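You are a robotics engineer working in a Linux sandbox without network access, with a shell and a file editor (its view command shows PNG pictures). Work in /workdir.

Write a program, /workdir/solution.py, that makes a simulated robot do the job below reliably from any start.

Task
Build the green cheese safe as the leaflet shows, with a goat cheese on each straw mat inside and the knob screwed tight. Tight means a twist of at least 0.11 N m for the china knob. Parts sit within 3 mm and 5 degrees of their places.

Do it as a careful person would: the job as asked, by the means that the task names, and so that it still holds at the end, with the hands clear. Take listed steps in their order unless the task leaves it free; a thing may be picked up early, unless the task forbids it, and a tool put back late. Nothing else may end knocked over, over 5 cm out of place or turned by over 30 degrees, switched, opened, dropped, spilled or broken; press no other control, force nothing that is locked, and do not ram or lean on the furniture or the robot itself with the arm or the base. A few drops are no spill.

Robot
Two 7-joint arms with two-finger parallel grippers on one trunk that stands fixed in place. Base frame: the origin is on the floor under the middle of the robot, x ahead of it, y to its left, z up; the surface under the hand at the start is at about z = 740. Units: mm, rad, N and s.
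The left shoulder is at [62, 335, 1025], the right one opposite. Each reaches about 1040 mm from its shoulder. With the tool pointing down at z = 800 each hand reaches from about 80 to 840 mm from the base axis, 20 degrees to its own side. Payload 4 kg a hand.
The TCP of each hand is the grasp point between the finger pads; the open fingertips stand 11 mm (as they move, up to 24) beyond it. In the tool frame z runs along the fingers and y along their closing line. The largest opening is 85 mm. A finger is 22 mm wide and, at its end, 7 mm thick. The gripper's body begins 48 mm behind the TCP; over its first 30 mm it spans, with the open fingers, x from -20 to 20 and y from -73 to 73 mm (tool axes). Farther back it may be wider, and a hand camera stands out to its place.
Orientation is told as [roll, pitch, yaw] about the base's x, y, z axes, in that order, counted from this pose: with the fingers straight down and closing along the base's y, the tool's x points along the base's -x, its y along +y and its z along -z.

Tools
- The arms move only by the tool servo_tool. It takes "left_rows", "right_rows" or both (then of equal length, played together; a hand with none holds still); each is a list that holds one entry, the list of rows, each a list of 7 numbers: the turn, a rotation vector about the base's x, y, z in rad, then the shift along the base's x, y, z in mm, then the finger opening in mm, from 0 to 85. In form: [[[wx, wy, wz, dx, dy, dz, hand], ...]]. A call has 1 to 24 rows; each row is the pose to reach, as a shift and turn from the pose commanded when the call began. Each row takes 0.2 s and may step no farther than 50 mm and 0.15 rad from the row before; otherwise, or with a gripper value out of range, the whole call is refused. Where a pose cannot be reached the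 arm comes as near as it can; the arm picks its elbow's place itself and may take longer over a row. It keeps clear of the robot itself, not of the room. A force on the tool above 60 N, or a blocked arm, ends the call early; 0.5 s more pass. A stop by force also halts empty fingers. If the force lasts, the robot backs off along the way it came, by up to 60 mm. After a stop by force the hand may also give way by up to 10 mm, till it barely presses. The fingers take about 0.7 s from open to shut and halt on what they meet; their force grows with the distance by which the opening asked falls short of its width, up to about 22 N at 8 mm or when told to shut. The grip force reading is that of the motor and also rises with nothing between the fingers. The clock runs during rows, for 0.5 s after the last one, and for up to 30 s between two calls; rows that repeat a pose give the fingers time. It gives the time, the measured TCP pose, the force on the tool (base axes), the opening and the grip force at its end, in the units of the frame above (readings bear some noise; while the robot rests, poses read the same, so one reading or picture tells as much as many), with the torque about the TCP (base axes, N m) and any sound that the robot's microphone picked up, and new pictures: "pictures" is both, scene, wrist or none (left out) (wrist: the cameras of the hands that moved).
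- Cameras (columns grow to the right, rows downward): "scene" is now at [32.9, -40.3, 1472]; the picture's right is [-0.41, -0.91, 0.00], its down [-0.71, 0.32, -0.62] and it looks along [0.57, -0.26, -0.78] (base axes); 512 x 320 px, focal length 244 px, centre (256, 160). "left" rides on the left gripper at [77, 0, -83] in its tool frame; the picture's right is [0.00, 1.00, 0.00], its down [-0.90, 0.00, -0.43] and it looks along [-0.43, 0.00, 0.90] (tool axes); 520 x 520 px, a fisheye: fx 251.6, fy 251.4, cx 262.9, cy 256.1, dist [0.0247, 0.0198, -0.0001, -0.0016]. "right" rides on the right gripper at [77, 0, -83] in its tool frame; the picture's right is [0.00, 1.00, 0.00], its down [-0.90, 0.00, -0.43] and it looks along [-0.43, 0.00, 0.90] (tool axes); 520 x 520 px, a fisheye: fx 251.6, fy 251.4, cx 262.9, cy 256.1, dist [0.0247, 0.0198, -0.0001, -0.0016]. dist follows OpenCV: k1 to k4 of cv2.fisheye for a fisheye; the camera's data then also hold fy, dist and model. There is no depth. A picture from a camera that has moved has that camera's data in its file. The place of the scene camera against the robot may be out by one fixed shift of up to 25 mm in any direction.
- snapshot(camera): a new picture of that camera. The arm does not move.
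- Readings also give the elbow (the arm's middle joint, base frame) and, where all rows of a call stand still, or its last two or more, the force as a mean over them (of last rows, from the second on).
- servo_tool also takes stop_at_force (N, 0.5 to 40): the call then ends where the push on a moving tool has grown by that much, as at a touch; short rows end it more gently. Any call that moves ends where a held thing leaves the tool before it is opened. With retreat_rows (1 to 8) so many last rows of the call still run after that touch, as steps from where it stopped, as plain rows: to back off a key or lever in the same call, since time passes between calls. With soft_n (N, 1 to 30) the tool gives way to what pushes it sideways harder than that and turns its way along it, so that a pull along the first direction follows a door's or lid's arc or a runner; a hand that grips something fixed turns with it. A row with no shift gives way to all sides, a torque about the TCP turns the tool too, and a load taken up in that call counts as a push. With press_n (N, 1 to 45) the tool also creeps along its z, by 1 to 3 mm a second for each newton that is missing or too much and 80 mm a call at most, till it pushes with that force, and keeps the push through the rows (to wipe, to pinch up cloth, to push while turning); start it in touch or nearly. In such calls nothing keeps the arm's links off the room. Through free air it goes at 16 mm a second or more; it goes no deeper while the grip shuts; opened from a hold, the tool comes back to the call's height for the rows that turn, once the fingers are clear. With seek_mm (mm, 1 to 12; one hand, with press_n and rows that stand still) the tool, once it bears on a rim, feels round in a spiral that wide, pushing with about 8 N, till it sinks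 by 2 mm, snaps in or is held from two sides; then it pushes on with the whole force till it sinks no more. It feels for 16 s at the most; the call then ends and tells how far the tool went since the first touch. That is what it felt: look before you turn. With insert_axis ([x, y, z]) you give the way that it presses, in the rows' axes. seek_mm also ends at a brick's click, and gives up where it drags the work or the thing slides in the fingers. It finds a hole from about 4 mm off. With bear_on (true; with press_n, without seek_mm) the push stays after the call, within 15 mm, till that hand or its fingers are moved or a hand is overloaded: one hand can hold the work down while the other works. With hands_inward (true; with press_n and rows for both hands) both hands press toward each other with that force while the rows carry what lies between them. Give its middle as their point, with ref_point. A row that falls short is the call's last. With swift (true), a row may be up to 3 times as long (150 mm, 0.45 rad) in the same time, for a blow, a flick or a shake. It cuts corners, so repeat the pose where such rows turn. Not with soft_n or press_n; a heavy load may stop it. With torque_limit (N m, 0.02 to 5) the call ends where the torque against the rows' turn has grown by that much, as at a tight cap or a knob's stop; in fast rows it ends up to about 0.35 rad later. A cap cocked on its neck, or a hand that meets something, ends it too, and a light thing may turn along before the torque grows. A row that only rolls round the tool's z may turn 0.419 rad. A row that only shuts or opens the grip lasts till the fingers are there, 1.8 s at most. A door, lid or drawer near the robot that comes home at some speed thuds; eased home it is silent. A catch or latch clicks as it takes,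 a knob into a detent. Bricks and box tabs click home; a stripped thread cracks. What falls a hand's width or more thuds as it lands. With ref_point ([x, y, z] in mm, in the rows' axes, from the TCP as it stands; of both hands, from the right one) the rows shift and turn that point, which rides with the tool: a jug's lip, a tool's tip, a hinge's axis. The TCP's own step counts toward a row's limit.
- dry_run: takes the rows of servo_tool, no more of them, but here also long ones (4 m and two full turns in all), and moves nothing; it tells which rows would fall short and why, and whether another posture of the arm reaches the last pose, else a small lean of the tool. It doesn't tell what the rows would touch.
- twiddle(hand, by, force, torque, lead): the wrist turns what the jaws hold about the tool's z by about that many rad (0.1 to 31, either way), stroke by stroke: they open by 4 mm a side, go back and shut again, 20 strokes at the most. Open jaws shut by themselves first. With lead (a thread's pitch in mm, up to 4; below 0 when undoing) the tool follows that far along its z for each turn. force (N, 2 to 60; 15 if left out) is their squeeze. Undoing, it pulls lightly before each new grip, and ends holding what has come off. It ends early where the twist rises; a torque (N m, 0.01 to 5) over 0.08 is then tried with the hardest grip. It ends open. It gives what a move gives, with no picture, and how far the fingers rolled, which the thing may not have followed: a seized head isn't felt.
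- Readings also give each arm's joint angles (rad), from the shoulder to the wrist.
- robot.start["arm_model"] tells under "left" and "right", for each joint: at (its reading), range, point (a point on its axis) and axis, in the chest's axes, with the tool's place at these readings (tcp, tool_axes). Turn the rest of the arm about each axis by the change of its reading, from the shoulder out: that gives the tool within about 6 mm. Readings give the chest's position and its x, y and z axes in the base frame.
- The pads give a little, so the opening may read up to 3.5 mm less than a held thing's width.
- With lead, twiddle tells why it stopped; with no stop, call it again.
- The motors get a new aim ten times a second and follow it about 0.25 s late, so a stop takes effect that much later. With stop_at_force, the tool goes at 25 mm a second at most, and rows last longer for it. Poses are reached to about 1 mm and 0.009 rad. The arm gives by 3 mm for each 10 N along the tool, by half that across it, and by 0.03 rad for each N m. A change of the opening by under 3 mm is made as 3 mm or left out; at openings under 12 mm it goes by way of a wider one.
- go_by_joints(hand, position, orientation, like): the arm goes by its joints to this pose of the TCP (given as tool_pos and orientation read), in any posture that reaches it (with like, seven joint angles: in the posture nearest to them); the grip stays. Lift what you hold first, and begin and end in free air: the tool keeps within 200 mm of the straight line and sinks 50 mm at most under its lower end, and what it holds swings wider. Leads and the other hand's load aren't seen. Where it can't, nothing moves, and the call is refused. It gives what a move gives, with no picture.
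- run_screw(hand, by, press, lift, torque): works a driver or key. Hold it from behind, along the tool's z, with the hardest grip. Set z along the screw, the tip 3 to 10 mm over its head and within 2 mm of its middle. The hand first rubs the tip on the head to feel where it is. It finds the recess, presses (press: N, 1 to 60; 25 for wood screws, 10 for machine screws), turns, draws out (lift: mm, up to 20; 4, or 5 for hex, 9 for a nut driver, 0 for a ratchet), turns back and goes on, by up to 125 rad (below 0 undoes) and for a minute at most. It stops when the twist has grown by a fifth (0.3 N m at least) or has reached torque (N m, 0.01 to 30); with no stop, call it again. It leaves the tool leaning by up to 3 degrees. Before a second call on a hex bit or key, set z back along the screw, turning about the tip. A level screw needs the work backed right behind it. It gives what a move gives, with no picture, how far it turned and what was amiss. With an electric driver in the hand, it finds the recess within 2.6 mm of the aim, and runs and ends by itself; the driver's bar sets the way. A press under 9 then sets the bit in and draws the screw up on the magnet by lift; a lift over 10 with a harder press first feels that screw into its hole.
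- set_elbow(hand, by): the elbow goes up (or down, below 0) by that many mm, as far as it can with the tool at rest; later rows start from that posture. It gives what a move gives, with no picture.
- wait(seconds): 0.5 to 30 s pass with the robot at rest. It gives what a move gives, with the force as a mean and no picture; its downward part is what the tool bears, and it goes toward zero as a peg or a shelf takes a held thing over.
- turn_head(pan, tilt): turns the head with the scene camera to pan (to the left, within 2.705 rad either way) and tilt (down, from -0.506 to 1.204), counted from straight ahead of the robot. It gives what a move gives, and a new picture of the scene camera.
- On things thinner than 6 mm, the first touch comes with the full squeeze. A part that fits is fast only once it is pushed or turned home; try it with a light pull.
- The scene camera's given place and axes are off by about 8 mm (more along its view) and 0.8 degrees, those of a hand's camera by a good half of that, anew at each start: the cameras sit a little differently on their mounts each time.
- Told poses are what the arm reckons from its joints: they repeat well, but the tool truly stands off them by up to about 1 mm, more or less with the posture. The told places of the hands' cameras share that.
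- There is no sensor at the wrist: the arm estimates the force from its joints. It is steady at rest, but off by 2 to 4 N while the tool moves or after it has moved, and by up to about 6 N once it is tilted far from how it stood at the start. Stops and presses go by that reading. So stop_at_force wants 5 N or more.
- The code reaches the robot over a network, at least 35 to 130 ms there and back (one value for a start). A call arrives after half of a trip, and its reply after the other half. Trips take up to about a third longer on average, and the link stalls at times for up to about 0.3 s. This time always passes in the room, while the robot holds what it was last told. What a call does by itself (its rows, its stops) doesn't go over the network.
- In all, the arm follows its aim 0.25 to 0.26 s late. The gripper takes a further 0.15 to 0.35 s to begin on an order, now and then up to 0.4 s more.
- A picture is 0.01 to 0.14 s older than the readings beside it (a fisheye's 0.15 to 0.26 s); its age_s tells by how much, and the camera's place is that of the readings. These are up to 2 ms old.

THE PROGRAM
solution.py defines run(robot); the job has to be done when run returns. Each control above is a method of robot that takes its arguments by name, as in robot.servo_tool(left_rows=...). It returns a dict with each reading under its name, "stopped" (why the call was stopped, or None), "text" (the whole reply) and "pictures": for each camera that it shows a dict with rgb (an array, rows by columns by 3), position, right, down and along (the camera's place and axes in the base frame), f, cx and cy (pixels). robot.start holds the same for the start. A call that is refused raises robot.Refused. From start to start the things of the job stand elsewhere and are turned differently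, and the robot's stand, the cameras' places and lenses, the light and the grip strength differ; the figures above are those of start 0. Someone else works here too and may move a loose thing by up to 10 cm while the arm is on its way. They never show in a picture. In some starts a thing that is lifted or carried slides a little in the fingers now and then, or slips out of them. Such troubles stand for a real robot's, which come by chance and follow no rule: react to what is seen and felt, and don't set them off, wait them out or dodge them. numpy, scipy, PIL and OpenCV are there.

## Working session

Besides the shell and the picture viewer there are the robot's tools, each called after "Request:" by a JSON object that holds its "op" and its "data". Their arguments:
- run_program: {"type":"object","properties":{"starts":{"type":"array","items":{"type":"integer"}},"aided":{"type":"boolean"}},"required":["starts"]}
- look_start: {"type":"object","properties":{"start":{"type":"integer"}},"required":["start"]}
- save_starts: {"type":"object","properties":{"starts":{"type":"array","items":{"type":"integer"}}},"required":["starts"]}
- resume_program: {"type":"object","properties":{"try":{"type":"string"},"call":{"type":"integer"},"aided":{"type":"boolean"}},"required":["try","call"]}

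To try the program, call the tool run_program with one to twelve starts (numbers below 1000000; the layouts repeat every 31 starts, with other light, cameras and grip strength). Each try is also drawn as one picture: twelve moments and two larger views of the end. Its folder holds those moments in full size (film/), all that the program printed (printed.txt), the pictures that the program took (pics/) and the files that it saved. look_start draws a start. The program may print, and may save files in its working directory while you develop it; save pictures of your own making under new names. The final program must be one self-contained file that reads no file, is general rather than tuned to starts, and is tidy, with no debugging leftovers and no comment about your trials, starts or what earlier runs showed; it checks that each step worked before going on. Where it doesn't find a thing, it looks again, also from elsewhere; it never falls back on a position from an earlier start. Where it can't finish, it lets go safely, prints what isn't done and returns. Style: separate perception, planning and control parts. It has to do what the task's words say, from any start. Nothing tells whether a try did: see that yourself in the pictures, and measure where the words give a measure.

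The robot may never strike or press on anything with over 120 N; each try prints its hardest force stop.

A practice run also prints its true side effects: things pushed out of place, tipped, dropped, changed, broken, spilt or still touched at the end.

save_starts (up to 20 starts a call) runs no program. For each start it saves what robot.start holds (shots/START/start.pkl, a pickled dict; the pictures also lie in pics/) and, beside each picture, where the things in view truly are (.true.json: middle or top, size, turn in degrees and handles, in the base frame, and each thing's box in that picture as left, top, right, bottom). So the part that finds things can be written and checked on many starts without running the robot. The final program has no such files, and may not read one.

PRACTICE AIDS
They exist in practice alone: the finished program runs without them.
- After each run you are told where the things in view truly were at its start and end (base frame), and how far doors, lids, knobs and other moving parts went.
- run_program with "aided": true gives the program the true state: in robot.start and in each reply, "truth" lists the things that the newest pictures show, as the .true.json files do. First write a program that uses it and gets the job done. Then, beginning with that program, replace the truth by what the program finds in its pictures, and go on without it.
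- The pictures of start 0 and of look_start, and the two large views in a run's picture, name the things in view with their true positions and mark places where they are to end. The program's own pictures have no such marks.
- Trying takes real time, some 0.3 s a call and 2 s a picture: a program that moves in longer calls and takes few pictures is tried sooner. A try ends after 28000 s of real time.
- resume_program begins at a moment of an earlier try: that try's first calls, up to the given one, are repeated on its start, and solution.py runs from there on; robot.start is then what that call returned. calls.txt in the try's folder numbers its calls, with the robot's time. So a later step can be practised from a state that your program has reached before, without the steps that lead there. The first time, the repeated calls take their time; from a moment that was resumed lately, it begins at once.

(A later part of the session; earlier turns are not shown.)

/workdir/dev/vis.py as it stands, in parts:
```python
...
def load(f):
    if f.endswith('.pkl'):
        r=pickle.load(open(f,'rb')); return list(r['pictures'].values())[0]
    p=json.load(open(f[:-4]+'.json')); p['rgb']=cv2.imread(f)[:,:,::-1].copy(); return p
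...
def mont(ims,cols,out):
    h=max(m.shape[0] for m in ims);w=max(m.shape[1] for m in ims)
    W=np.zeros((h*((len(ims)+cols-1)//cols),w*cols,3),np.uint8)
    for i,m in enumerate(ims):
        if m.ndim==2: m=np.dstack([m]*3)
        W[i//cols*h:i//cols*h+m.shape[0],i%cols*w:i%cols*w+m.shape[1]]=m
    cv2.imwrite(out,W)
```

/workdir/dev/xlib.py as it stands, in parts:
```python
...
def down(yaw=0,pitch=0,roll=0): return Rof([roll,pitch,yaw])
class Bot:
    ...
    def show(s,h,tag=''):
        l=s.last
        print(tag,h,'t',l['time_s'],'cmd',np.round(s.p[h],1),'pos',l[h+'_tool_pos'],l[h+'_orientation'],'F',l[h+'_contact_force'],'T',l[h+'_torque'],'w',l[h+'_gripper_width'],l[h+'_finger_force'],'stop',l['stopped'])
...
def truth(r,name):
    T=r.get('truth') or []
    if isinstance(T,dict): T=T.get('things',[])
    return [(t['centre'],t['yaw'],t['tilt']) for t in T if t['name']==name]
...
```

View /workdir/v/a.png

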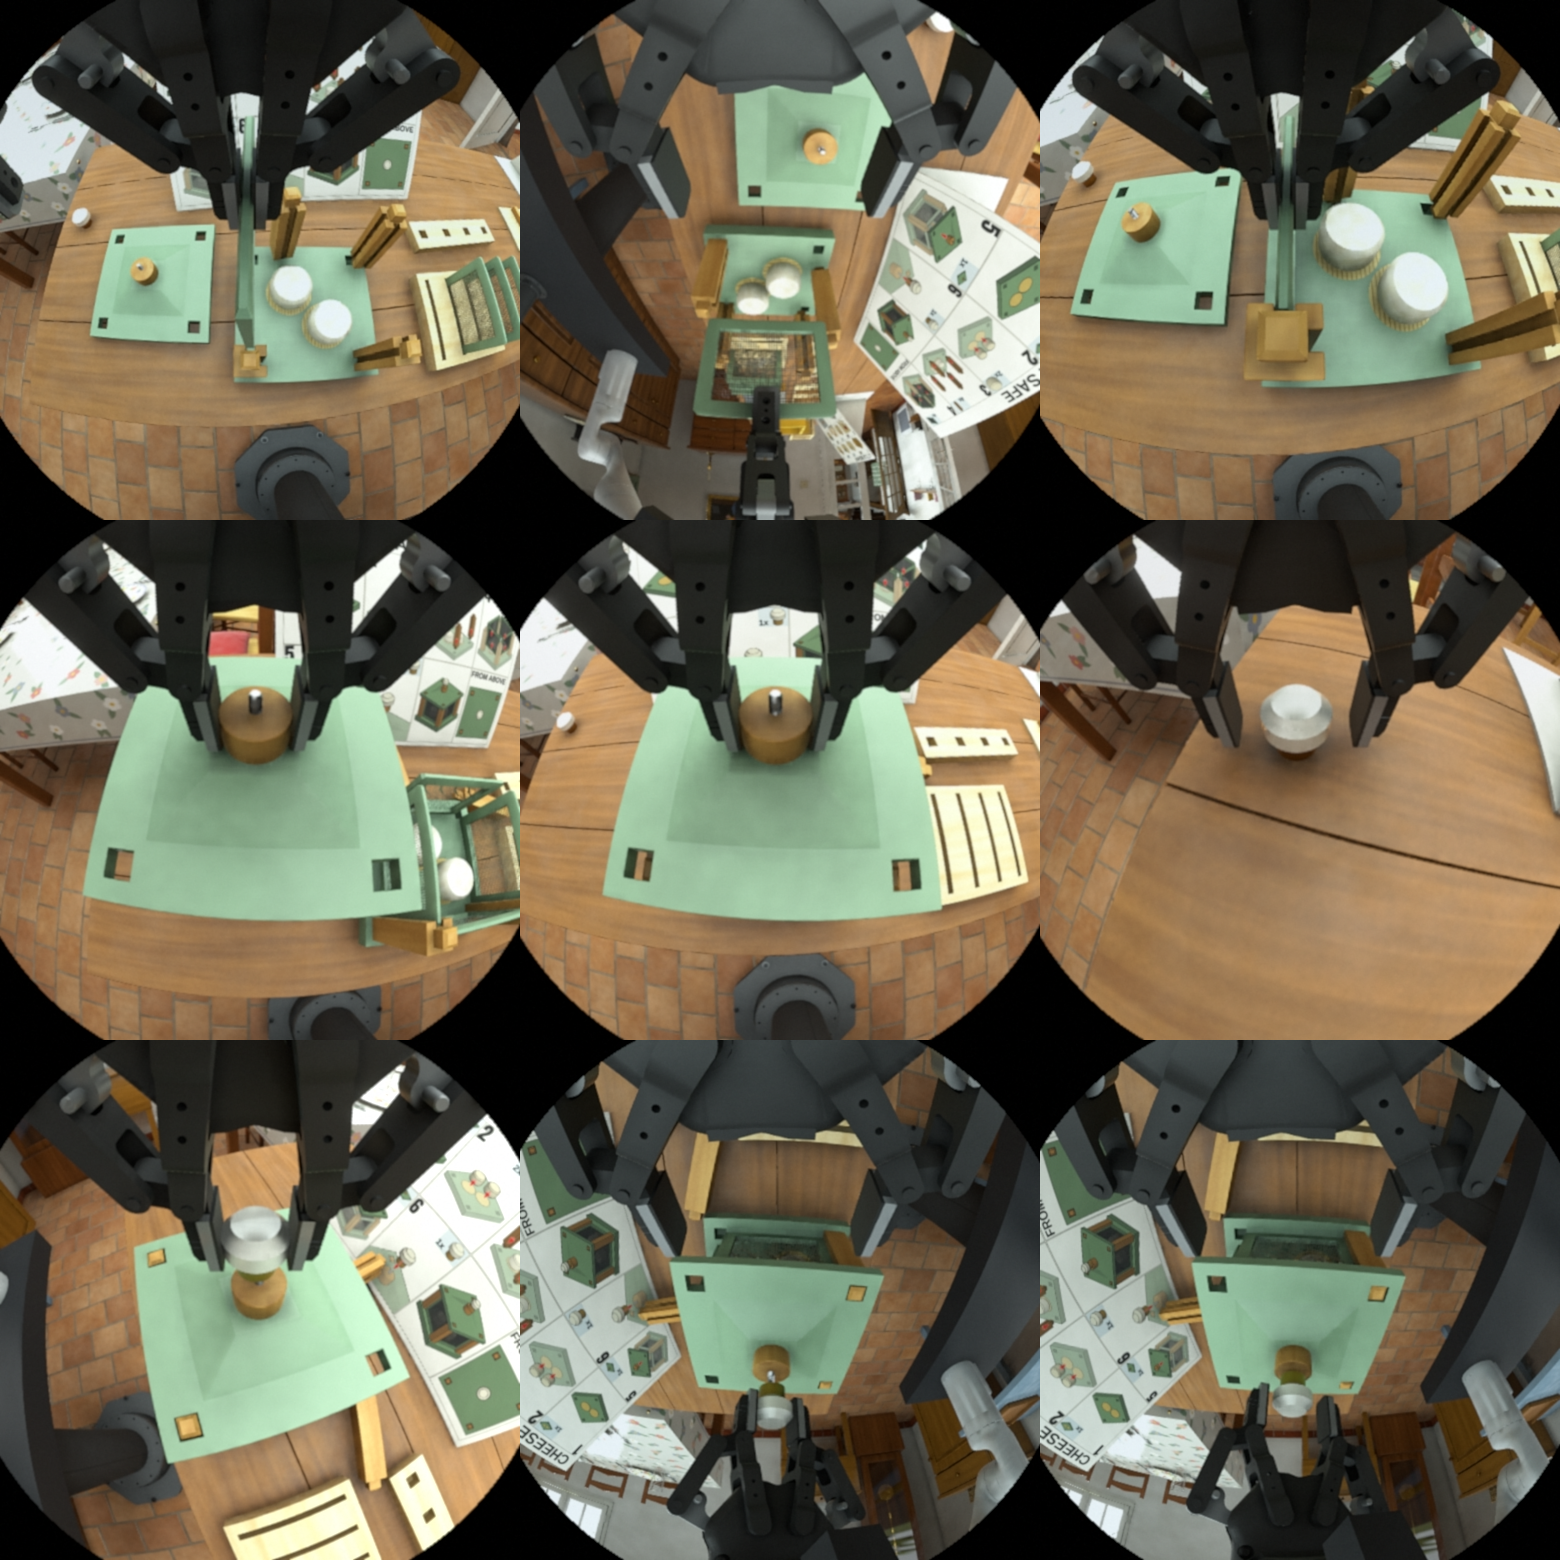

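```bash
cd /workdir; python3 - <<'E'
import cv2,numpy as np,sys
sys.path.insert(0,'dev')
from vis import *
ims=[]
for s in range(31):
    for c in ('left','right'):
        m=cv2.imread(f'shots/{s}/pics/000_{c}.png')[::-1,::-1][130:400,20:500]
        m=cv2.resize(m,None,fx=.53,fy=.53,interpolation=cv2.INTER_AREA)
        cv2.putText(m,f'{s}{c[0]}',(2,14),0,.5,(255,255,0),1); ims.append(m)
mont(ims,6,'v/a.png')
E
```

```text
(no output)
```

View /workdir/v/a.png

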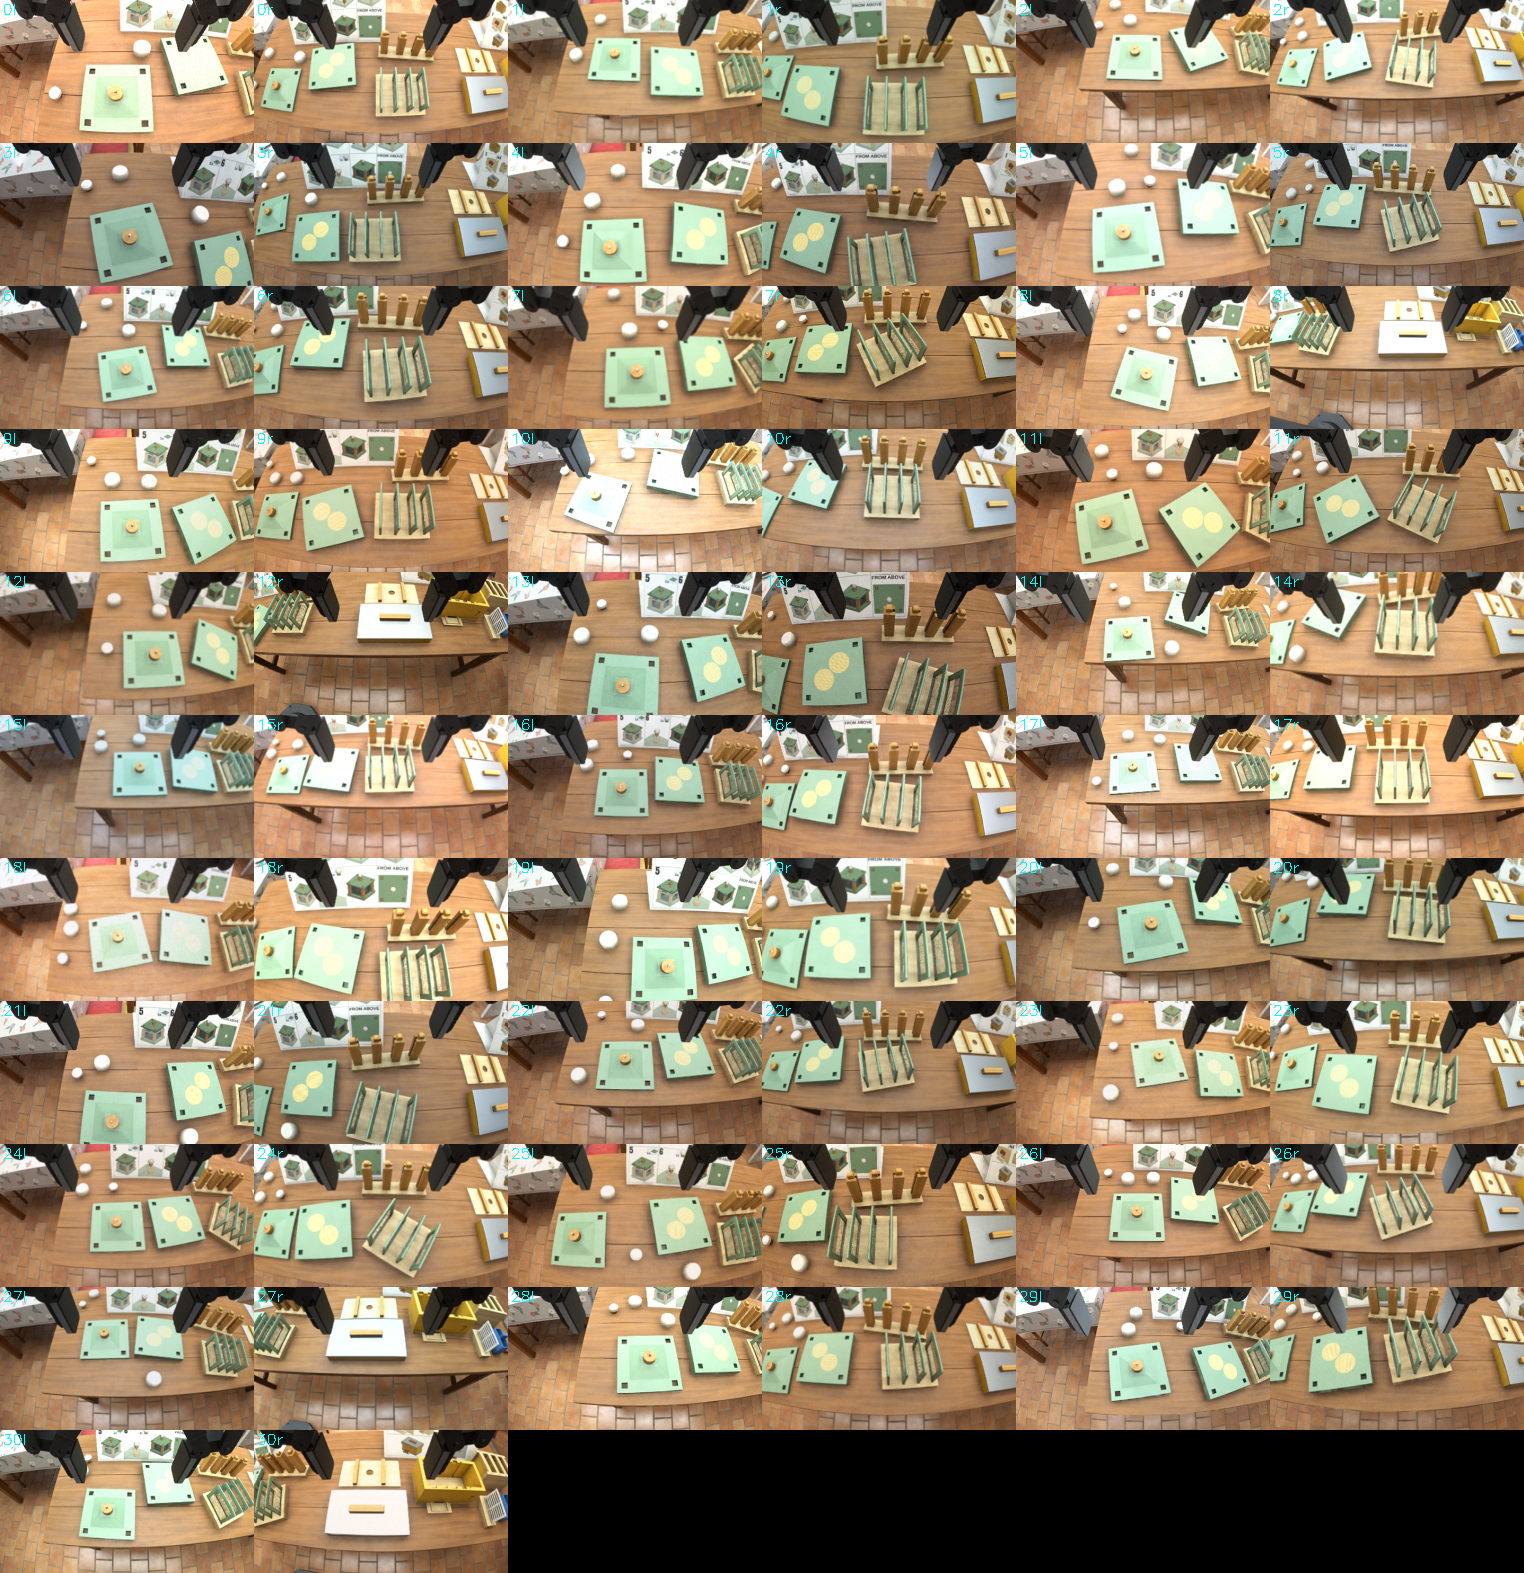

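```bash
cd /workdir; cat > dev/reach.py <<'E'
import json,pickle,numpy as np
from collections import defaultdict
def things(s):
    T={}
    for c in ('scene','left','right'):
        for t in json.load(open(f'/workdir/shots/{s}/pics/000_{c}.true.json'))['things']: T[(t['name'],tuple(t['centre']))]=t
    G=defaultdict(list)
    for (n,c),t in T.items(): G[n].append(t)
    return G
S={'L':np.array([62,335,1025.]),'R':np.array([62,-335,1025.])}
def m(h,x,y,z): return 735-np.linalg.norm(np.array([x,y,z+309.5])-S[h])
if __name__=='__main__':
  print('trial: far-left post at carry height',m('R',599,118,1000),' at hover',m('R',599,118,872), 'retreat', m('R',603,79,990))
  for s in range(31):
    G=things(s); f=G['cheese safe floor'][0]; r=G['cheese safe roof'][0]
    a=np.radians(f['yaw']); M=np.array([[np.cos(a),-np.sin(a)],[np.sin(a),np.cos(a)]])
    def marg(c):
        po=min(m('R',*(c+M@[i*68,j*68]),900) for i in(1,-1) for j in(1,-1))
        pa=min(m('R',*(c+M@np.array(d)*68),980) for d in((1,0),(0,1),(-1,0),(0,-1)))
        return po,pa,m('L',*c,965),m('R',*c,965)
    c=np.array(f['centre'][:2])
    need=next(d for d in range(0,300,5) if min(marg(c-[d,0])[:2])>10)
    needL=next(d for d in range(0,300,5) if marg(c-[d,0])[2]>10)
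    ext=lambda t,h:(abs(np.cos(np.radians(t['yaw'])))+abs(np.sin(np.radians(t['yaw']))))*h
    xmin=min(r['centre'][0]-ext(r,88),np.mean([p['centre'][0] for p in G['gauze panel']])-ext(G['gauze panel'][0],72),*[q['centre'][0]-25 for q in G['goat cheese']+G['china knob']])
    print(s,c,'post %d panel %d L %d R %d'%marg(c),'| need',need,'needL',needL,'room %d'%(c[0]-ext(f,88)-xmin),'| roofpick L %d R %d'%(m('L',*r['centre'][:2],820),m('R',*r['centre'][:2],820)),'postpick %d'%min(m('R',*p['centre'][:2],870) for p in G['grooved post']),'cheese %d knob %d'%(min(m('L',*p['centre'][:2],800) for p in G['goat cheese']),m('L',*G['china knob'][0]['centre'][:2],810)))
E
python3 dev/reach.py
```

```text
trial: far-left post at carry height -22.96982129897492  at hover 15.229029482294322 retreat 0.5428875693285136
0 [ 566. -163.] post 93 panel 79 L -16 R 146 | need 0 needL 40 room 84 | roofpick L 234 R 154 postpick 124 cheese 86 knob 302
1 [527.  54.] post 8 panel 26 L 137 R 79 | need 5 needL 0 room 17 | roofpick L 196 R -67 postpick 119 cheese 14 knob 81
2 [647. -93.] post 1 panel -14 L -31 R 54 | need 30 needL 60 room 23 | roofpick L 148 R 5 postpick -10 cheese -87 knob 45
3 [457.  44.] post 66 panel 76 L 184 R 133 | need 0 needL 0 room -17 | roofpick L 236 R -73 postpick 134 cheese 34 knob 75
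4 [514.  39.] post 27 panel 43 L 139 R 97 | need 0 needL 0 room 44 | roofpick L 307 R -24 postpick 138 cheese 44 knob 284
5 [588.  47.] post -33 panel -17 L 85 R 38 | need 60 needL 0 room 89 | roofpick L 276 R -34 postpick 62 cheese -43 knob 104
6 [611. -80.] post 14 panel 17 L 2 R 80 | need 0 needL 10 room 115 | roofpick L 241 R 67 postpick 77 cheese -49 knob 87
7 [593. -62.] post 21 panel 25 L 26 R 87 | need 0 needL 0 room 36 | roofpick L 199 R 24 postpick 56 cheese -112 knob 11
8 [588. -17.] post 4 panel 9 L 54 R 71 | need 10 needL 0 room 66 | roofpick L 237 R -3 postpick 101 cheese 5 knob 76
9 [529. -93.] post 100 panel 85 L 54 R 152 | need 0 needL 0 room -19 | roofpick L 214 R 62 postpick 67 cheese 59 knob 15
10 [653.  -1.] post -61 panel -41 L 10 R 11 | need 90 needL 0 room 109 | roofpick L 232 R -41 postpick 28 cheese 35 knob 125
11 [521.  45.] post 33 panel 21 L 137 R 88 | need 0 needL 0 room -6 | roofpick L 267 R -51 postpick 82 cheese 12 knob 116
12 [ 575. -102.] post 50 panel 65 L 16 R 118 | need 0 needL 0 room -6 | roofpick L 188 R 51 postpick 73 cheese 11 knob 203
13 [512. -21.] post 68 panel 69 L 109 R 132 | need 0 needL 0 room 47 | roofpick L 313 R 29 postpick 124 cheese 155 knob 65
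14 [699. -30.] post -88 panel -66 L -40 R -14 | need 115 needL 65 room 97 | roofpick L 192 R -31 postpick 0 cheese 38 knob -62
15 [ 625. -143.] post 24 panel 27 L -44 R 89 | need 0 needL 80 room 4 | roofpick L 112 R 48 postpick 27 cheese -21 knob -15
16 [573.  14.] post -3 panel 12 L 81 R 67 | need 20 needL 0 room 36 | roofpick L 240 R 1 postpick 86 cheese 49 knob 95
17 [649. -48.] post -32 panel -27 L -8 R 35 | need 50 needL 25 room 45 | roofpick L 163 R -42 postpick 16 cheese -11 knob 229
18 [511. -67.] post 89 panel 100 L 82 R 155 | need 0 needL 0 room 29 | roofpick L 241 R 66 postpick 180 cheese 168 knob 344
19 [ 524. -102.] post 99 panel 97 L 51 R 160 | need 0 needL 0 room 60 | roofpick L 238 R 119 postpick 145 cheese 89 knob 377
20 [710. -74.] post -76 panel -70 L -70 R -6 | need 100 needL 105 room 114 | roofpick L 152 R -2 postpick 31 cheese -67 knob 172
21 [534.  -1.] post 37 panel 45 L 104 R 105 | need 0 needL 0 room 90 | roofpick L 330 R 25 postpick 127 cheese 165 knob 199
22 [607. -59.] post 10 panel 10 L 17 R 75 | need 0 needL 0 room 29 | roofpick L 181 R 25 postpick 59 cheese 18 knob -12
23 [ 529. -118.] post 99 panel 101 L 38 R 162 | need 0 needL 0 room 1 | roofpick L 154 R 43 postpick 89 cheese -4 knob 146
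24 [542. -50.] post 60 panel 59 L 71 R 123 | need 0 needL 0 room 31 | roofpick L 224 R 50 postpick 67 cheese 4 knob 88
25 [581.  37.] post -19 panel -11 L 86 R 49 | need 40 needL 0 room 77 | roofpick L 250 R -108 postpick 111 cheese 91 knob 271
26 [ 634. -117.] post 7 panel 11 L -35 R 73 | need 5 needL 65 room 67 | roofpick L 158 R 62 postpick 31 cheese -4 knob 22
27 [652.  -7.] post -56 panel -42 L 8 R 15 | need 85 needL 5 room 90 | roofpick L 117 R -69 postpick 27 cheese -126 knob -47
28 [604.   3.] post -20 panel -10 L 52 R 49 | need 40 needL 0 room 50 | roofpick L 215 R -16 postpick 20 cheese -12 knob 27
29 [571. -69.] post 49 panel 42 L 38 R 108 | need 0 needL 0 room -6 | roofpick L 199 R -25 postpick 15 cheese -21 knob -2
30 [613.  35.] post -44 panel -34 L 59 R 25 | need 75 needL 0 room 114 | roofpick L 277 R -1 postpick 65 cheese 16 knob 57
```

```bash
cd /workdir; cat > dev/e4.py <<'E'
def run(robot):
    b=Bot(robot); D=np.radians
    def both(pl,pr,Rl,Rr):
        rows={}
        n=1
        for h,p,R in(('left',pl,Rl),('right',pr,Rr)):
            d=np.array(p,float)-b.p[h]; rv=Rot.from_matrix(R@b.R[h].T).as_rotvec(); rows[h]=(rv,d); b.p[h]=np.array(p,float); b.R[h]=R
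            n=max(n,int(np.ceil(np.linalg.norm(d)/48)),int(np.ceil(np.linalg.norm(rv)/.145)))
        a={h+'_rows':[[[*map(float,rv*min(i,n)/n),*map(float,d*min(i,n)/n),85.] for i in range(1,n+2)]] for h,(rv,d) in rows.items()}
        b.last=robot.servo_tool(pictures='wrist',**a); keep()
    log=[]
    def keep():
        log.append(b.last); pickle.dump(log,open('log.pkl','wb'))
    def go(h,*a,**k):
        b.go(h,*a,hold=1,pictures='wrist',**k); b.show(h); keep()
    both([540,200,1000],[540,-250,1000],down(),down())
    (F,fy,_),=truth(b.last,'cheese safe floor'); F=np.array(F); fx=F[0]; fy=F[1]
    both([min(fx,680),fy+250,940],[min(fx-10,680),fy-240,960],down(),down())
    both([min(fx+110,730),fy+300,920],[min(fx+110,740),fy-280,950],down(),down())
    b.go('left',[520,380,960])
    go('right',[min(fx-10,690),fy,880],down())
    go('right',[min(fx-30,690),fy-10,850],down(D(-90)))
    go('right',[min(fx+0,690),fy-50,880],down(D(-170)))
    b.go('right',[min(fx-30,690),fy,820],down(D(-60)),w=60)
    b.go('right',[min(fx-30,690),fy,795])
    b.go('right',[min(fx-30,690),fy,775],step=4,stop_at_force=7); b.show('right','touch')
    b.go('right',b.p['right']+[-60,0,0],step=6,press_n=12); b.show('right','drag'); print(b.last['text'])
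    go('right',b.p['right']+[0,0,90],w=85)
    print('floor',F,truth(b.last,'cheese safe floor'))
    b.go('right',[500,-350,1000],down())
    fx-=60
    go('left',[fx-10,fy+20,880],down())
    go('left',[fx-30,fy+20,850],down(D(90)))
    go('left',[fx,fy+60,880],down(D(170)))
    print(robot.dry_run(left_rows=[[[0,0,0,300,0,0,85]]]))
    r=robot.servo_tool(left_rows=[[[0,0,0,40*i,0,20*i,85] for i in range(1,7)]]); print(r['text'],r['stopped'])
    r=robot.servo_tool(left_rows=[[[0,0,0,-40*i,0,0,85] for i in range(1,3)]]); print(r['left_tool_pos'])
E
cat dev/xlib.py dev/e4.py > solution.py
```

```text
(no output)
```

Request:
{"op": "run_program", "data": {"starts": [10,15,20], "aided": true}}

```text
start 10: the program ran to its end; ended at 42 s after 19 calls; force stops 0; side effects: none; picture: runs/007_start10/film.png
truly, at the start (base frame, mm): cheese safe floor middle [653.0, -1.0, 754.0], turned -13.0 degrees; grooved post middle [735.0, -186.0, 810.0], turned -94.0 degrees; gauze panel middle [597.0, -205.0, 794.0], turned -2.0 degrees; grooved post middle [730.0, -244.0, 810.0], turned -94.0 degrees; gauze panel middle [595.0, -247.0, 794.0], turned -2.0 degrees; grooved post middle [726.0, -302.0, 810.0], turned -4.0 degrees; gauze panel middle [594.0, -289.0, 794.0], turned -2.0 degrees; grooved post middle [722.0, -360.0, 810.0], turned -4.0 degrees; gauze panel middle [592.0, -331.0, 794.0], turned -2.0 degrees; goat cheese middle [736.0, 168.0, 756.0], turned 105.0 degrees; goat cheese middle [710.0, 321.0, 756.0], turned -153.0 degrees; cheese safe roof middle [548.0, 262.0, 768.0], turned -107.0 degrees; china knob middle [660.0, 409.0, 757.0], turned 154.0 degrees; panel holder middle [595.0, -268.0, 752.0], turned -92.0 degrees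; post holder middle [728.0, -273.0, 750.0], turned -94.0 degrees
truly, at the end (base frame, mm): cheese safe floor middle [653.0, -1.0, 754.0], turned -13.0 degrees; grooved post middle [735.0, -186.0, 810.0], turned -94.0 degrees; gauze panel middle [597.0, -205.0, 794.0], turned -2.0 degrees; grooved post middle [730.0, -244.0, 810.0], turned -94.0 degrees; gauze panel middle [595.0, -247.0, 794.0], turned -2.0 degrees; grooved post middle [726.0, -302.0, 810.0], turned -4.0 degrees; gauze panel middle [594.0, -289.0, 794.0], turned -2.0 degrees; grooved post middle [722.0, -360.0, 810.0], turned -4.0 degrees; gauze panel middle [592.0, -331.0, 794.0], turned -2.0 degrees; goat cheese middle [736.0, 168.0, 756.0], turned 105.0 degrees; goat cheese middle [710.0, 321.0, 756.0], turned -153.0 degrees; cheese safe roof middle [548.0, 262.0, 768.0], turned -107.0 degrees; china knob middle [660.0, 409.0, 757.0], turned 154.0 degrees; panel holder middle [595.0, -268.0, 752.0], turned -92.0 degrees; cheese safe leaflet middle [884.0, 0.0, 873.0], turned -90.0 degrees; post holder middle [728.0, -273.0, 750.0], turned -94.0 degrees
yaw': -4.0, 'tilt': 0, 'foot_top_z': [746.0, 874.0]}, {'name': 'gauze panel', 'centre': [594.0, -289.0, 794.0], 'size': [119.0, 6.0, 99.0], 'yaw': -2.0, 'tilt': 0, 'foot_top_z': [745.0, 844.0]}, {'name': 'grooved post', 'centre': [722.0, -360.0, 810.0], 'size': [26.0, 26.0, 128.0], 'yaw': -4.0, 'tilt': 0, 'foot_top_z': [746.0, 874.0]}, {'name': 'gauze panel', 'centre': [592.0, -331.0, 794.0], 'size': [119.0, 6.0, 99.0], 'yaw': -2.0, 'tilt': 0, 'foot_top_z': [745.0, 844.0]}, {'name': 'goat cheese', 'centre': [736.0, 168.0, 756.0], 'size': [50.0, 50.0, 32.0], 'yaw': 105.0, 'tilt': 0, 'foot_top_z': [740.0, 772.0]}, {'name': 'goat cheese', 'centre':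 [710.0, 321.0, 756.0], 'size': [50.0, 50.0, 32.0], 'yaw': -153.0, 'tilt': 0, 'foot_top_z': [740.0, 772.0]}, {'name': 'cheese safe roof', 'centre': [548.0, 262.0, 768.0], 'size': [176.0, 176.0, 57.0], 'yaw': -107.0, 'tilt': 0, 'foot_top_z': [740.0, 797.0]}, {'name': 'china knob', 'centre': [660.0, 409.0, 757.0], 'size': [33.0, 33.0, 34.0], 'yaw': 154.0, 'tilt': 0, 'foot_top_z': [740.0, 774.0]}, {'name': 'panel holder', 'centre': [595.0, -268.0, 752.0], 'size': [160.0, 144.0, 24.0], 'yaw': -92.0, 'tilt': 0, 'foot_top_z': [740.0, 764.0]}, {'name': 'cheese safe leaflet', 'centre': [884.0, 0.0, 873.0], 'size': [420.0, 193.0, 265.0], 'yaw': -90.0, 'tilt': 0, 'foot_top_z': [740.0, 1005.0]}, {'name': 'post holder', 'centre': [728.0, -273.0, 750.0], 'size': [216.0, 52.0, 20.0], 'yaw': -94.0, 'tilt': 0, 'foot_top_z': [740.0, 760.0]}], 'pictures': {}}
time_s: 39.5
left_tool_pos: [707.7, 59.7, 938.0]
left_orientation: [-0.002, 0.005, 2.969]
left_contact_force: [0.6, 0.4, 0.2]
left_torque: [0.02, -0.11, 0.12]
left_gripper_width: 85.1
left_finger_force: 0.0
left_joint angles: [0.398, 1.244, 0.209, 0.037, -0.204, 1.857, -0.218]
left_elbow: [430.1, 179.8, 1159.1]
left hand out of reach, approached as far as the arm can: row 3 (row 3: joint 4 at its end (1 is at the shoulder); short by 6.0 mm and 0.0 rad)
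right_tool_pos: [493.3, -346.8, 991.6]
right_orientation: [-0.025, 0.004, 0.007]
right_contact_force: [-0.1, -0.4, -0.5]
right_torque: [0.15, -0.03, -0.18]
right_gripper_width: 85.1
right_finger_force: 0.0
right_joint angles: [-0.768, 0.691, -1.307, 1.585, 0.695, 1.41, 2.539]
right_elbow: [243.2, -520.0, 1353.0]
left joints allow a turn about the tool's z of: [3.142, -2.793]
chest position: [0.1, -0.1, 1024.6]
chest axes: [[1.0, 0.0, 0.0], [0.0, 1.0, 0.0], [0.0, 0.0, 1.0]]
head pan, tilt: [-0.007, 0.881] None
[628.1, 59.2, 937.8]

start 15: the program ran to its end; ended at 42 s after 19 calls; force stops 0; side effects: none; picture: runs/007_start15/film.png
truly, at the start (base frame, mm): cheese safe floor middle [625.0, -143.0, 754.0], turned 83.0 degrees; grooved post middle [750.0, -293.0, 810.0], turned -93.0 degrees; gauze panel middle [599.0, -287.0, 794.0], turned 2.0 degrees; grooved post middle [746.0, -351.0, 810.0], turned -93.0 degrees; gauze panel middle [601.0, -329.0, 794.0], turned 2.0 degrees; grooved post middle [743.0, -409.0, 810.0], turned -3.0 degrees; gauze panel middle [602.0, -371.0, 794.0], turned 2.0 degrees; grooved post middle [740.0, -466.0, 810.0], turned -3.0 degrees; gauze panel middle [603.0, -413.0, 794.0], turned 2.0 degrees; goat cheese middle [723.0, 205.0, 756.0], turned -82.0 degrees; goat cheese middle [760.0, 55.0, 756.0], turned -100.0 degrees; cheese safe roof middle [612.0, 63.0, 768.0], turned -89.0 degrees; china knob middle [796.0, 212.0, 757.0], turned 87.0 degrees; panel holder middle [601.0, -350.0, 752.0], turned -88.0 degrees; post holder middle [745.0, -380.0, 750.0], turned -93.0 degrees
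truly, at the end (base frame, mm): cheese safe floor middle [612.0, -140.0, 754.0], turned 84.0 degrees; grooved post middle [750.0, -293.0, 810.0], turned -93.0 degrees; gauze panel middle [599.0, -287.0, 794.0], turned 2.0 degrees; grooved post middle [746.0, -351.0, 810.0], turned -93.0 degrees; gauze panel middle [601.0, -329.0, 794.0], turned 2.0 degrees; grooved post middle [743.0, -409.0, 810.0], turned -3.0 degrees; gauze panel middle [602.0, -371.0, 794.0], turned 2.0 degrees; grooved post middle [740.0, -466.0, 810.0], turned -3.0 degrees; gauze panel middle [603.0, -413.0, 794.0], turned 2.0 degrees; goat cheese middle [723.0, 205.0, 756.0], turned -82.0 degrees; goat cheese middle [760.0, 55.0, 756.0], turned -100.0 degrees; cheese safe roof middle [612.0, 63.0, 768.0], turned -89.0 degrees; china knob middle [796.0, 212.0, 757.0], turned 87.0 degrees; panel holder middle [601.0, -350.0, 752.0], turned -88.0 degrees; post holder middle [745.0, -380.0, 750.0], turned -93.0 degrees; cheese safe leaflet middle [920.0, -166.0, 873.0], turned -89.0 degrees
.0], 'yaw': 2.0, 'tilt': 0, 'foot_top_z': [745.0, 844.0]}, {'name': 'grooved post', 'centre': [743.0, -409.0, 810.0], 'size': [26.0, 26.0, 128.0], 'yaw': -3.0, 'tilt': 0, 'foot_top_z': [746.0, 874.0]}, {'name': 'gauze panel', 'centre': [602.0, -371.0, 794.0], 'size': [119.0, 6.0, 99.0], 'yaw': 2.0, 'tilt': 0, 'foot_top_z': [745.0, 844.0]}, {'name': 'gauze panel', 'centre': [603.0, -413.0, 794.0], 'size': [119.0, 6.0, 99.0], 'yaw': 2.0, 'tilt': 0, 'foot_top_z': [745.0, 844.0]}, {'name': 'goat cheese', 'centre': [723.0, 205.0, 756.0], 'size': [50.0, 50.0, 32.0], 'yaw': -82.0, 'tilt': 0, 'foot_top_z': [740.0, 772.0]}, {'name': 'goat cheese', 'centre': [760.0, 55.0, 756.0], 'size': [50.0, 50.0, 32.0], 'yaw': -100.0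, 'tilt': 0, 'foot_top_z': [740.0, 772.0]}, {'name': 'cheese safe roof', 'centre': [612.0, 63.0, 768.0], 'size': [176.0, 176.0, 57.0], 'yaw': -89.0, 'tilt': 0, 'foot_top_z': [740.0, 797.0]}, {'name': 'china knob', 'centre': [796.0, 212.0, 757.0], 'size': [33.0, 33.0, 34.0], 'yaw': 87.0, 'tilt': 0, 'foot_top_z': [740.0, 774.0]}, {'name': 'panel holder', 'centre': [601.0, -350.0, 752.0], 'size': [160.0, 144.0, 24.0], 'yaw': -88.0, 'tilt': 0, 'foot_top_z': [740.0, 764.0]}, {'name': 'post holder', 'centre': [745.0, -380.0, 750.0], 'size': [216.0, 52.0, 20.0], 'yaw': -93.0, 'tilt': 0, 'foot_top_z': [740.0, 760.0]}, {'name': 'cheese safe leaflet', 'centre': [920.0, -166.0, 873.0], 'size': [420.0, 193.0, 265.0], 'yaw': -89.0, 'tilt': 0, 'foot_top_z': [740.0, 1005.0]}], 'pictures': {}}
time_s: 40.2
left_tool_pos: [636.2, -82.2, 915.4]
left_orientation: [0.003, 0.003, 2.965]
left_contact_force: [-0.9, -0.5, -0.6]
left_torque: [0.1, -0.23, 0.09]
left_gripper_width: 85.0
left_finger_force: 0.0
left_joint angles: [0.62, 1.278, 0.091, 0.037, -0.091, 1.822, -0.442]
left_elbow: [390.8, 100.1, 1146.0]
left hand out of reach, approached as far as the arm can: row 2 (row 2: joint 4 at its end (1 is at the shoulder); short by 10.0 mm and 0.0 rad)
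right_tool_pos: [496.9, -349.9, 992.9]
right_orientation: [-0.016, 0.002, 0.005]
right_contact_force: [0.2, -2.5, 2.1]
right_torque: [0.22, -0.02, 0.12]
right_gripper_width: 85.0
right_finger_force: 0.1
right_joint angles: [-0.798, 0.89, -1.583, 1.571, 0.901, 1.592, 2.365]
right_elbow: [277.0, -570.0, 1294.0]
left joints allow a turn about the tool's z of: [3.491, -2.618]
chest position: [0.0, 0.0, 1024.8]
chest axes: [[1.0, 0.0, 0.0], [0.0, 1.0, 0.0], [0.0, 0.0, 1.0]]
head pan, tilt: [-0.126, 0.85] None
[555.8, -82.0, 915.7]

start 20: the program ran to its end; ended at 42 s after 19 calls; force stops 0; side effects: none; picture: runs/007_start20/film.png
truly, at the start (base frame, mm): cheese safe floor middle [710.0, -74.0, 754.0], turned -94.0 degrees; grooved post middle [739.0, -223.0, 810.0], turned -93.0 degrees; gauze panel middle [613.0, -246.0, 794.0], turned -7.0 degrees; grooved post middle [736.0, -281.0, 810.0], turned -93.0 degrees; gauze panel middle [608.0, -288.0, 794.0], turned -7.0 degrees; grooved post middle [733.0, -339.0, 810.0], turned -3.0 degrees; gauze panel middle [603.0, -329.0, 794.0], turned -7.0 degrees; grooved post middle [729.0, -397.0, 810.0], turned -3.0 degrees; gauze panel middle [598.0, -371.0, 794.0], turned -7.0 degrees; goat cheese middle [784.0, 95.0, 756.0], turned -94.0 degrees; goat cheese middle [859.0, 293.0, 756.0], turned -56.0 degrees; cheese safe roof middle [605.0, 153.0, 768.0], turned -79.0 degrees; china knob middle [616.0, 318.0, 757.0], turned 57.0 degrees; panel holder middle [606.0, -309.0, 752.0], turned -97.0 degrees; post holder middle [734.0, -310.0, 750.0], turned -93.0 degrees
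truly, at the end (base frame, mm): cheese safe floor middle [709.0, -74.0, 754.0], turned -94.0 degrees; grooved post middle [739.0, -223.0, 810.0], turned -93.0 degrees; gauze panel middle [613.0, -246.0, 794.0], turned -7.0 degrees; grooved post middle [736.0, -281.0, 810.0], turned -93.0 degrees; gauze panel middle [608.0, -288.0, 794.0], turned -7.0 degrees; grooved post middle [733.0, -339.0, 810.0], turned -3.0 degrees; gauze panel middle [603.0, -329.0, 794.0], turned -7.0 degrees; grooved post middle [729.0, -397.0, 810.0], turned -3.0 degrees; gauze panel middle [598.0, -371.0, 794.0], turned -7.0 degrees; goat cheese middle [784.0, 95.0, 756.0], turned -94.0 degrees; goat cheese middle [859.0, 293.0, 756.0], turned -56.0 degrees; cheese safe roof middle [605.0, 153.0, 768.0], turned -79.0 degrees; china knob middle [616.0, 318.0, 757.0], turned 57.0 degrees; panel holder middle [606.0, -309.0, 752.0], turned -97.0 degrees; cheese safe leaflet middle [924.0, 14.0, 873.0], turned -90.0 degrees; post holder middle [734.0, -310.0, 750.0], turned -93.0 degrees
], 'yaw': -3.0, 'tilt': 0, 'foot_top_z': [746.0, 874.0]}, {'name': 'gauze panel', 'centre': [603.0, -329.0, 794.0], 'size': [119.0, 6.0, 99.0], 'yaw': -7.0, 'tilt': 0, 'foot_top_z': [745.0, 844.0]}, {'name': 'grooved post', 'centre': [729.0, -397.0, 810.0], 'size': [26.0, 26.0, 128.0], 'yaw': -3.0, 'tilt': 0, 'foot_top_z': [746.0, 874.0]}, {'name': 'gauze panel', 'centre': [598.0, -371.0, 794.0], 'size': [119.0, 6.0, 99.0], 'yaw': -7.0, 'tilt': 0, 'foot_top_z': [745.0, 844.0]}, {'name': 'goat cheese', 'centre': [784.0, 95.0, 756.0], 'size': [50.0, 50.0, 32.0], 'yaw': -94.0, 'tilt': 0, 'foot_top_z': [740.0, 772.0]}, {'name': 'goat cheese', 'centre': [859.0, 293.0, 756.0], 'size': [50.0, 50.0, 32.0], 'yaw': -56.0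, 'tilt': 0, 'foot_top_z': [740.0, 772.0]}, {'name': 'cheese safe roof', 'centre': [605.0, 153.0, 768.0], 'size': [176.0, 176.0, 57.0], 'yaw': -79.0, 'tilt': 0, 'foot_top_z': [740.0, 797.0]}, {'name': 'china knob', 'centre': [616.0, 318.0, 757.0], 'size': [33.0, 33.0, 34.0], 'yaw': 57.0, 'tilt': 0, 'foot_top_z': [740.0, 774.0]}, {'name': 'panel holder', 'centre': [606.0, -309.0, 752.0], 'size': [160.0, 144.0, 24.0], 'yaw': -97.0, 'tilt': 0, 'foot_top_z': [740.0, 764.0]}, {'name': 'cheese safe leaflet', 'centre': [924.0, 14.0, 873.0], 'size': [420.0, 193.0, 265.0], 'yaw': -90.0, 'tilt': 0, 'foot_top_z': [740.0, 1005.0]}, {'name': 'post holder', 'centre': [734.0, -310.0, 750.0], 'size': [216.0, 52.0, 20.0], 'yaw': -93.0, 'tilt': 0, 'foot_top_z': [740.0, 760.0]}], 'pictures': {}}
time_s: 39.2
left_tool_pos: [685.1, -13.5, 898.2]
left_orientation: [0.004, 0.003, 2.965]
left_contact_force: [-0.7, 0.2, -0.5]
left_torque: [-0.09, 0.02, -0.12]
left_gripper_width: 85.2
left_finger_force: 0.1
left_joint angles: [0.499, 1.304, -0.045, 0.038, 0.044, 1.796, -0.325]
left_elbow: [418.9, 141.1, 1135.9]
left hand out of reach, approached as far as the arm can: row 1 (row 1: joint 4 at its end (1 is at the shoulder); short by 5.0 mm and 0.0 rad)
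right_tool_pos: [493.6, -347.7, 990.8]
right_orientation: [-0.028, 0.002, 0.012]
right_contact_force: [0.7, 0.4, 0.0]
right_torque: [-0.07, 0.07, 0.11]
right_gripper_width: 85.2
right_finger_force: 0.2
right_joint angles: [-0.721, 0.602, -1.147, 1.588, 0.586, 1.335, 2.646]
right_elbow: [228.9, -491.1, 1375.0]
left joints allow a turn about the tool's z of: [3.316, -2.618]
chest position: [0.1, -0.1, 1024.6]
chest axes: [[1.0, 0.0, 0.0], [0.0, 1.0, 0.0], [0.0, 0.0, 1.0]]
head pan, tilt: [0.061, 0.81] None
[605.4, -13.8, 897.6]
```

```bash
cd /workdir; ls -l --time-style=full-iso runs; cat runs/*_start20/printed.txt | cut -c1-420 | grep -v "^right_[a-z]\|^left_[a-z]\|^chest"
```

```text
total 28
drwxr-xr-x 3 agent agent 4096 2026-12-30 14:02:08.452798836 +0000 002_start1
drwxr-xr-x 4 agent agent 4096 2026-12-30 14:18:17.172845147 +0000 004_start1
drwxr-xr-x 4 agent agent 4096 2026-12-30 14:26:32.028868804 +0000 005_start1
drwxr-xr-x 4 agent agent 4096 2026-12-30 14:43:51.764918510 +0000 006_start1
drwxr-xr-x 4 agent agent 4096 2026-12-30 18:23:41.797549077 +0000 007_start10
drwxr-xr-x 4 agent agent 4096 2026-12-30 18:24:07.041550283 +0000 007_start15
drwxr-xr-x 4 agent agent 4096 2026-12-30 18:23:58.533549877 +0000 007_start20
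 right t 9.4 cmd [690. -74. 880.] pos [689.8, -74.0, 880.0] [0.0, -0.002, 0.0] F [-0.8, 0.5, 0.1] T [0.0, -0.08, 0.01] w 85.2 0.0 stop None
 right t 13.3 cmd [680. -84. 850.] pos [680.2, -83.9, 850.4] [0.003, -0.003, -1.569] F [0.6, 0.2, 1.1] T [-0.09, -0.06, 0.03] w 85.2 0.0 stop None
 right t 16.1 cmd [ 690. -124.  880.] pos [689.9, -123.5, 880.1] [-0.003, 0.003, -2.971] F [0.8, 0.5, -0.3] T [-0.03, 0.21, 0.03] w 85.2 0.2 stop None
touch right t 21.8 cmd [680.4 -74.  786.7] pos [680.4, -74.0, 786.7] [0.0, -0.003, -1.049] F [0.8, -0.1, 1.9] T [-0.03, 0.16, 0.13] w 60.4 0.7 stop stopped in row 5 (right hand): the force on the tool changed by as much as was asked; the commanded pose now lies on the row's line, as far along as the tool got
drag right t 24.8 cmd [625.7 -76.  785.1] pos [625.7, -76.0, 785.1] [0.023, -0.003, -1.059] F [4.1, -3.2, 12.6] T [0.2, -0.42, -0.17] w 62.1 3.9 stop None
time_s: 24.8
right joints allow a turn about the tool's z of: [5.236, -1.92]
head pan, tilt: [0.061, 0.81]
 right t 25.9 cmd [625.7 -76.  875.1] pos [619.6, -73.6, 865.7] [-0.004, 0.002, -1.05] F [1.6, -0.7, -1.2] T [-0.06, 0.2, 0.04] w 85.2 0.0 stop None
floor [710. -74. 754.] [([709.0, -74.0, 754.0], -94.0, 0)]
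 left t 32.0 cmd [640. -54. 880.] pos [640.3, -53.1, 879.8] [0.0, 0.0, 0.0] F [-0.7, -1.9, 0.4] T [0.31, -0.16, 0.03] w 85.2 0.1 stop None
 left t 35.1 cmd [620. -54. 850.] pos [620.1, -53.2, 850.4] [0.004, 0.0, 1.569] F [1.0, -0.6, -0.7] T [0.02, 0.06, -0.02] w 85.2 0.1 stop None
 left t 37.9 cmd [650. -14. 880.] pos [650.5, -13.5, 880.4] [0.002, 0.002, 2.965] F [-0.7, -1.8, -0.1] T [0.22, -0.04, -0.05] w 85.2 0.2 stop None
{'stopped': None, 'text': 'left hand would fall short: row 1 (row 1: joint 4 at its end (1 is at the shoulder); short by 260.0 mm and 0.0 rad; no clear posture reaches the last pose from here)', 'left hand would fall short': 'row 1 (row 1: joint 4 at its end (1 is at the shoulder); short by 260.0 mm and 0.0 rad; no clear posture reaches the last pose from here)', 'truth': [{'name': 'cheese safe floor', 'centre': [709
time_s: 39.2
left hand out of reach, approached as far as the arm can: row 1 (row 1: joint 4 at its end (1 is at the shoulder); short by 5.0 mm and 0.0 rad)
left joints allow a turn about the tool's z of: [3.316, -2.618]
head pan, tilt: [0.061, 0.81] None
[605.4, -13.8, 897.6]
```

```bash
cd /workdir; python3 - <<'E'
import pickle,sys
sys.path.insert(0,'dev')
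from vis import *
ims=[]
for s in (10,15,20):
    L=pickle.load(open(f'runs/007_start{s}/log.pkl','rb'))
    for i,c in ((0,'left'),(0,'right'),(1,'left'),(2,'left'),(2,'right'),(3,'right'),(4,'right'),(7,'left')):
        ims.append(cv2.resize(L[i]['pictures'][c]['rgb'][::-1,::-1,::-1][60:480],None,fx=.72,fy=.72,interpolation=cv2.INTER_AREA))
mont(ims,4,'v/a.png')
E
```

```text
(no output)
```

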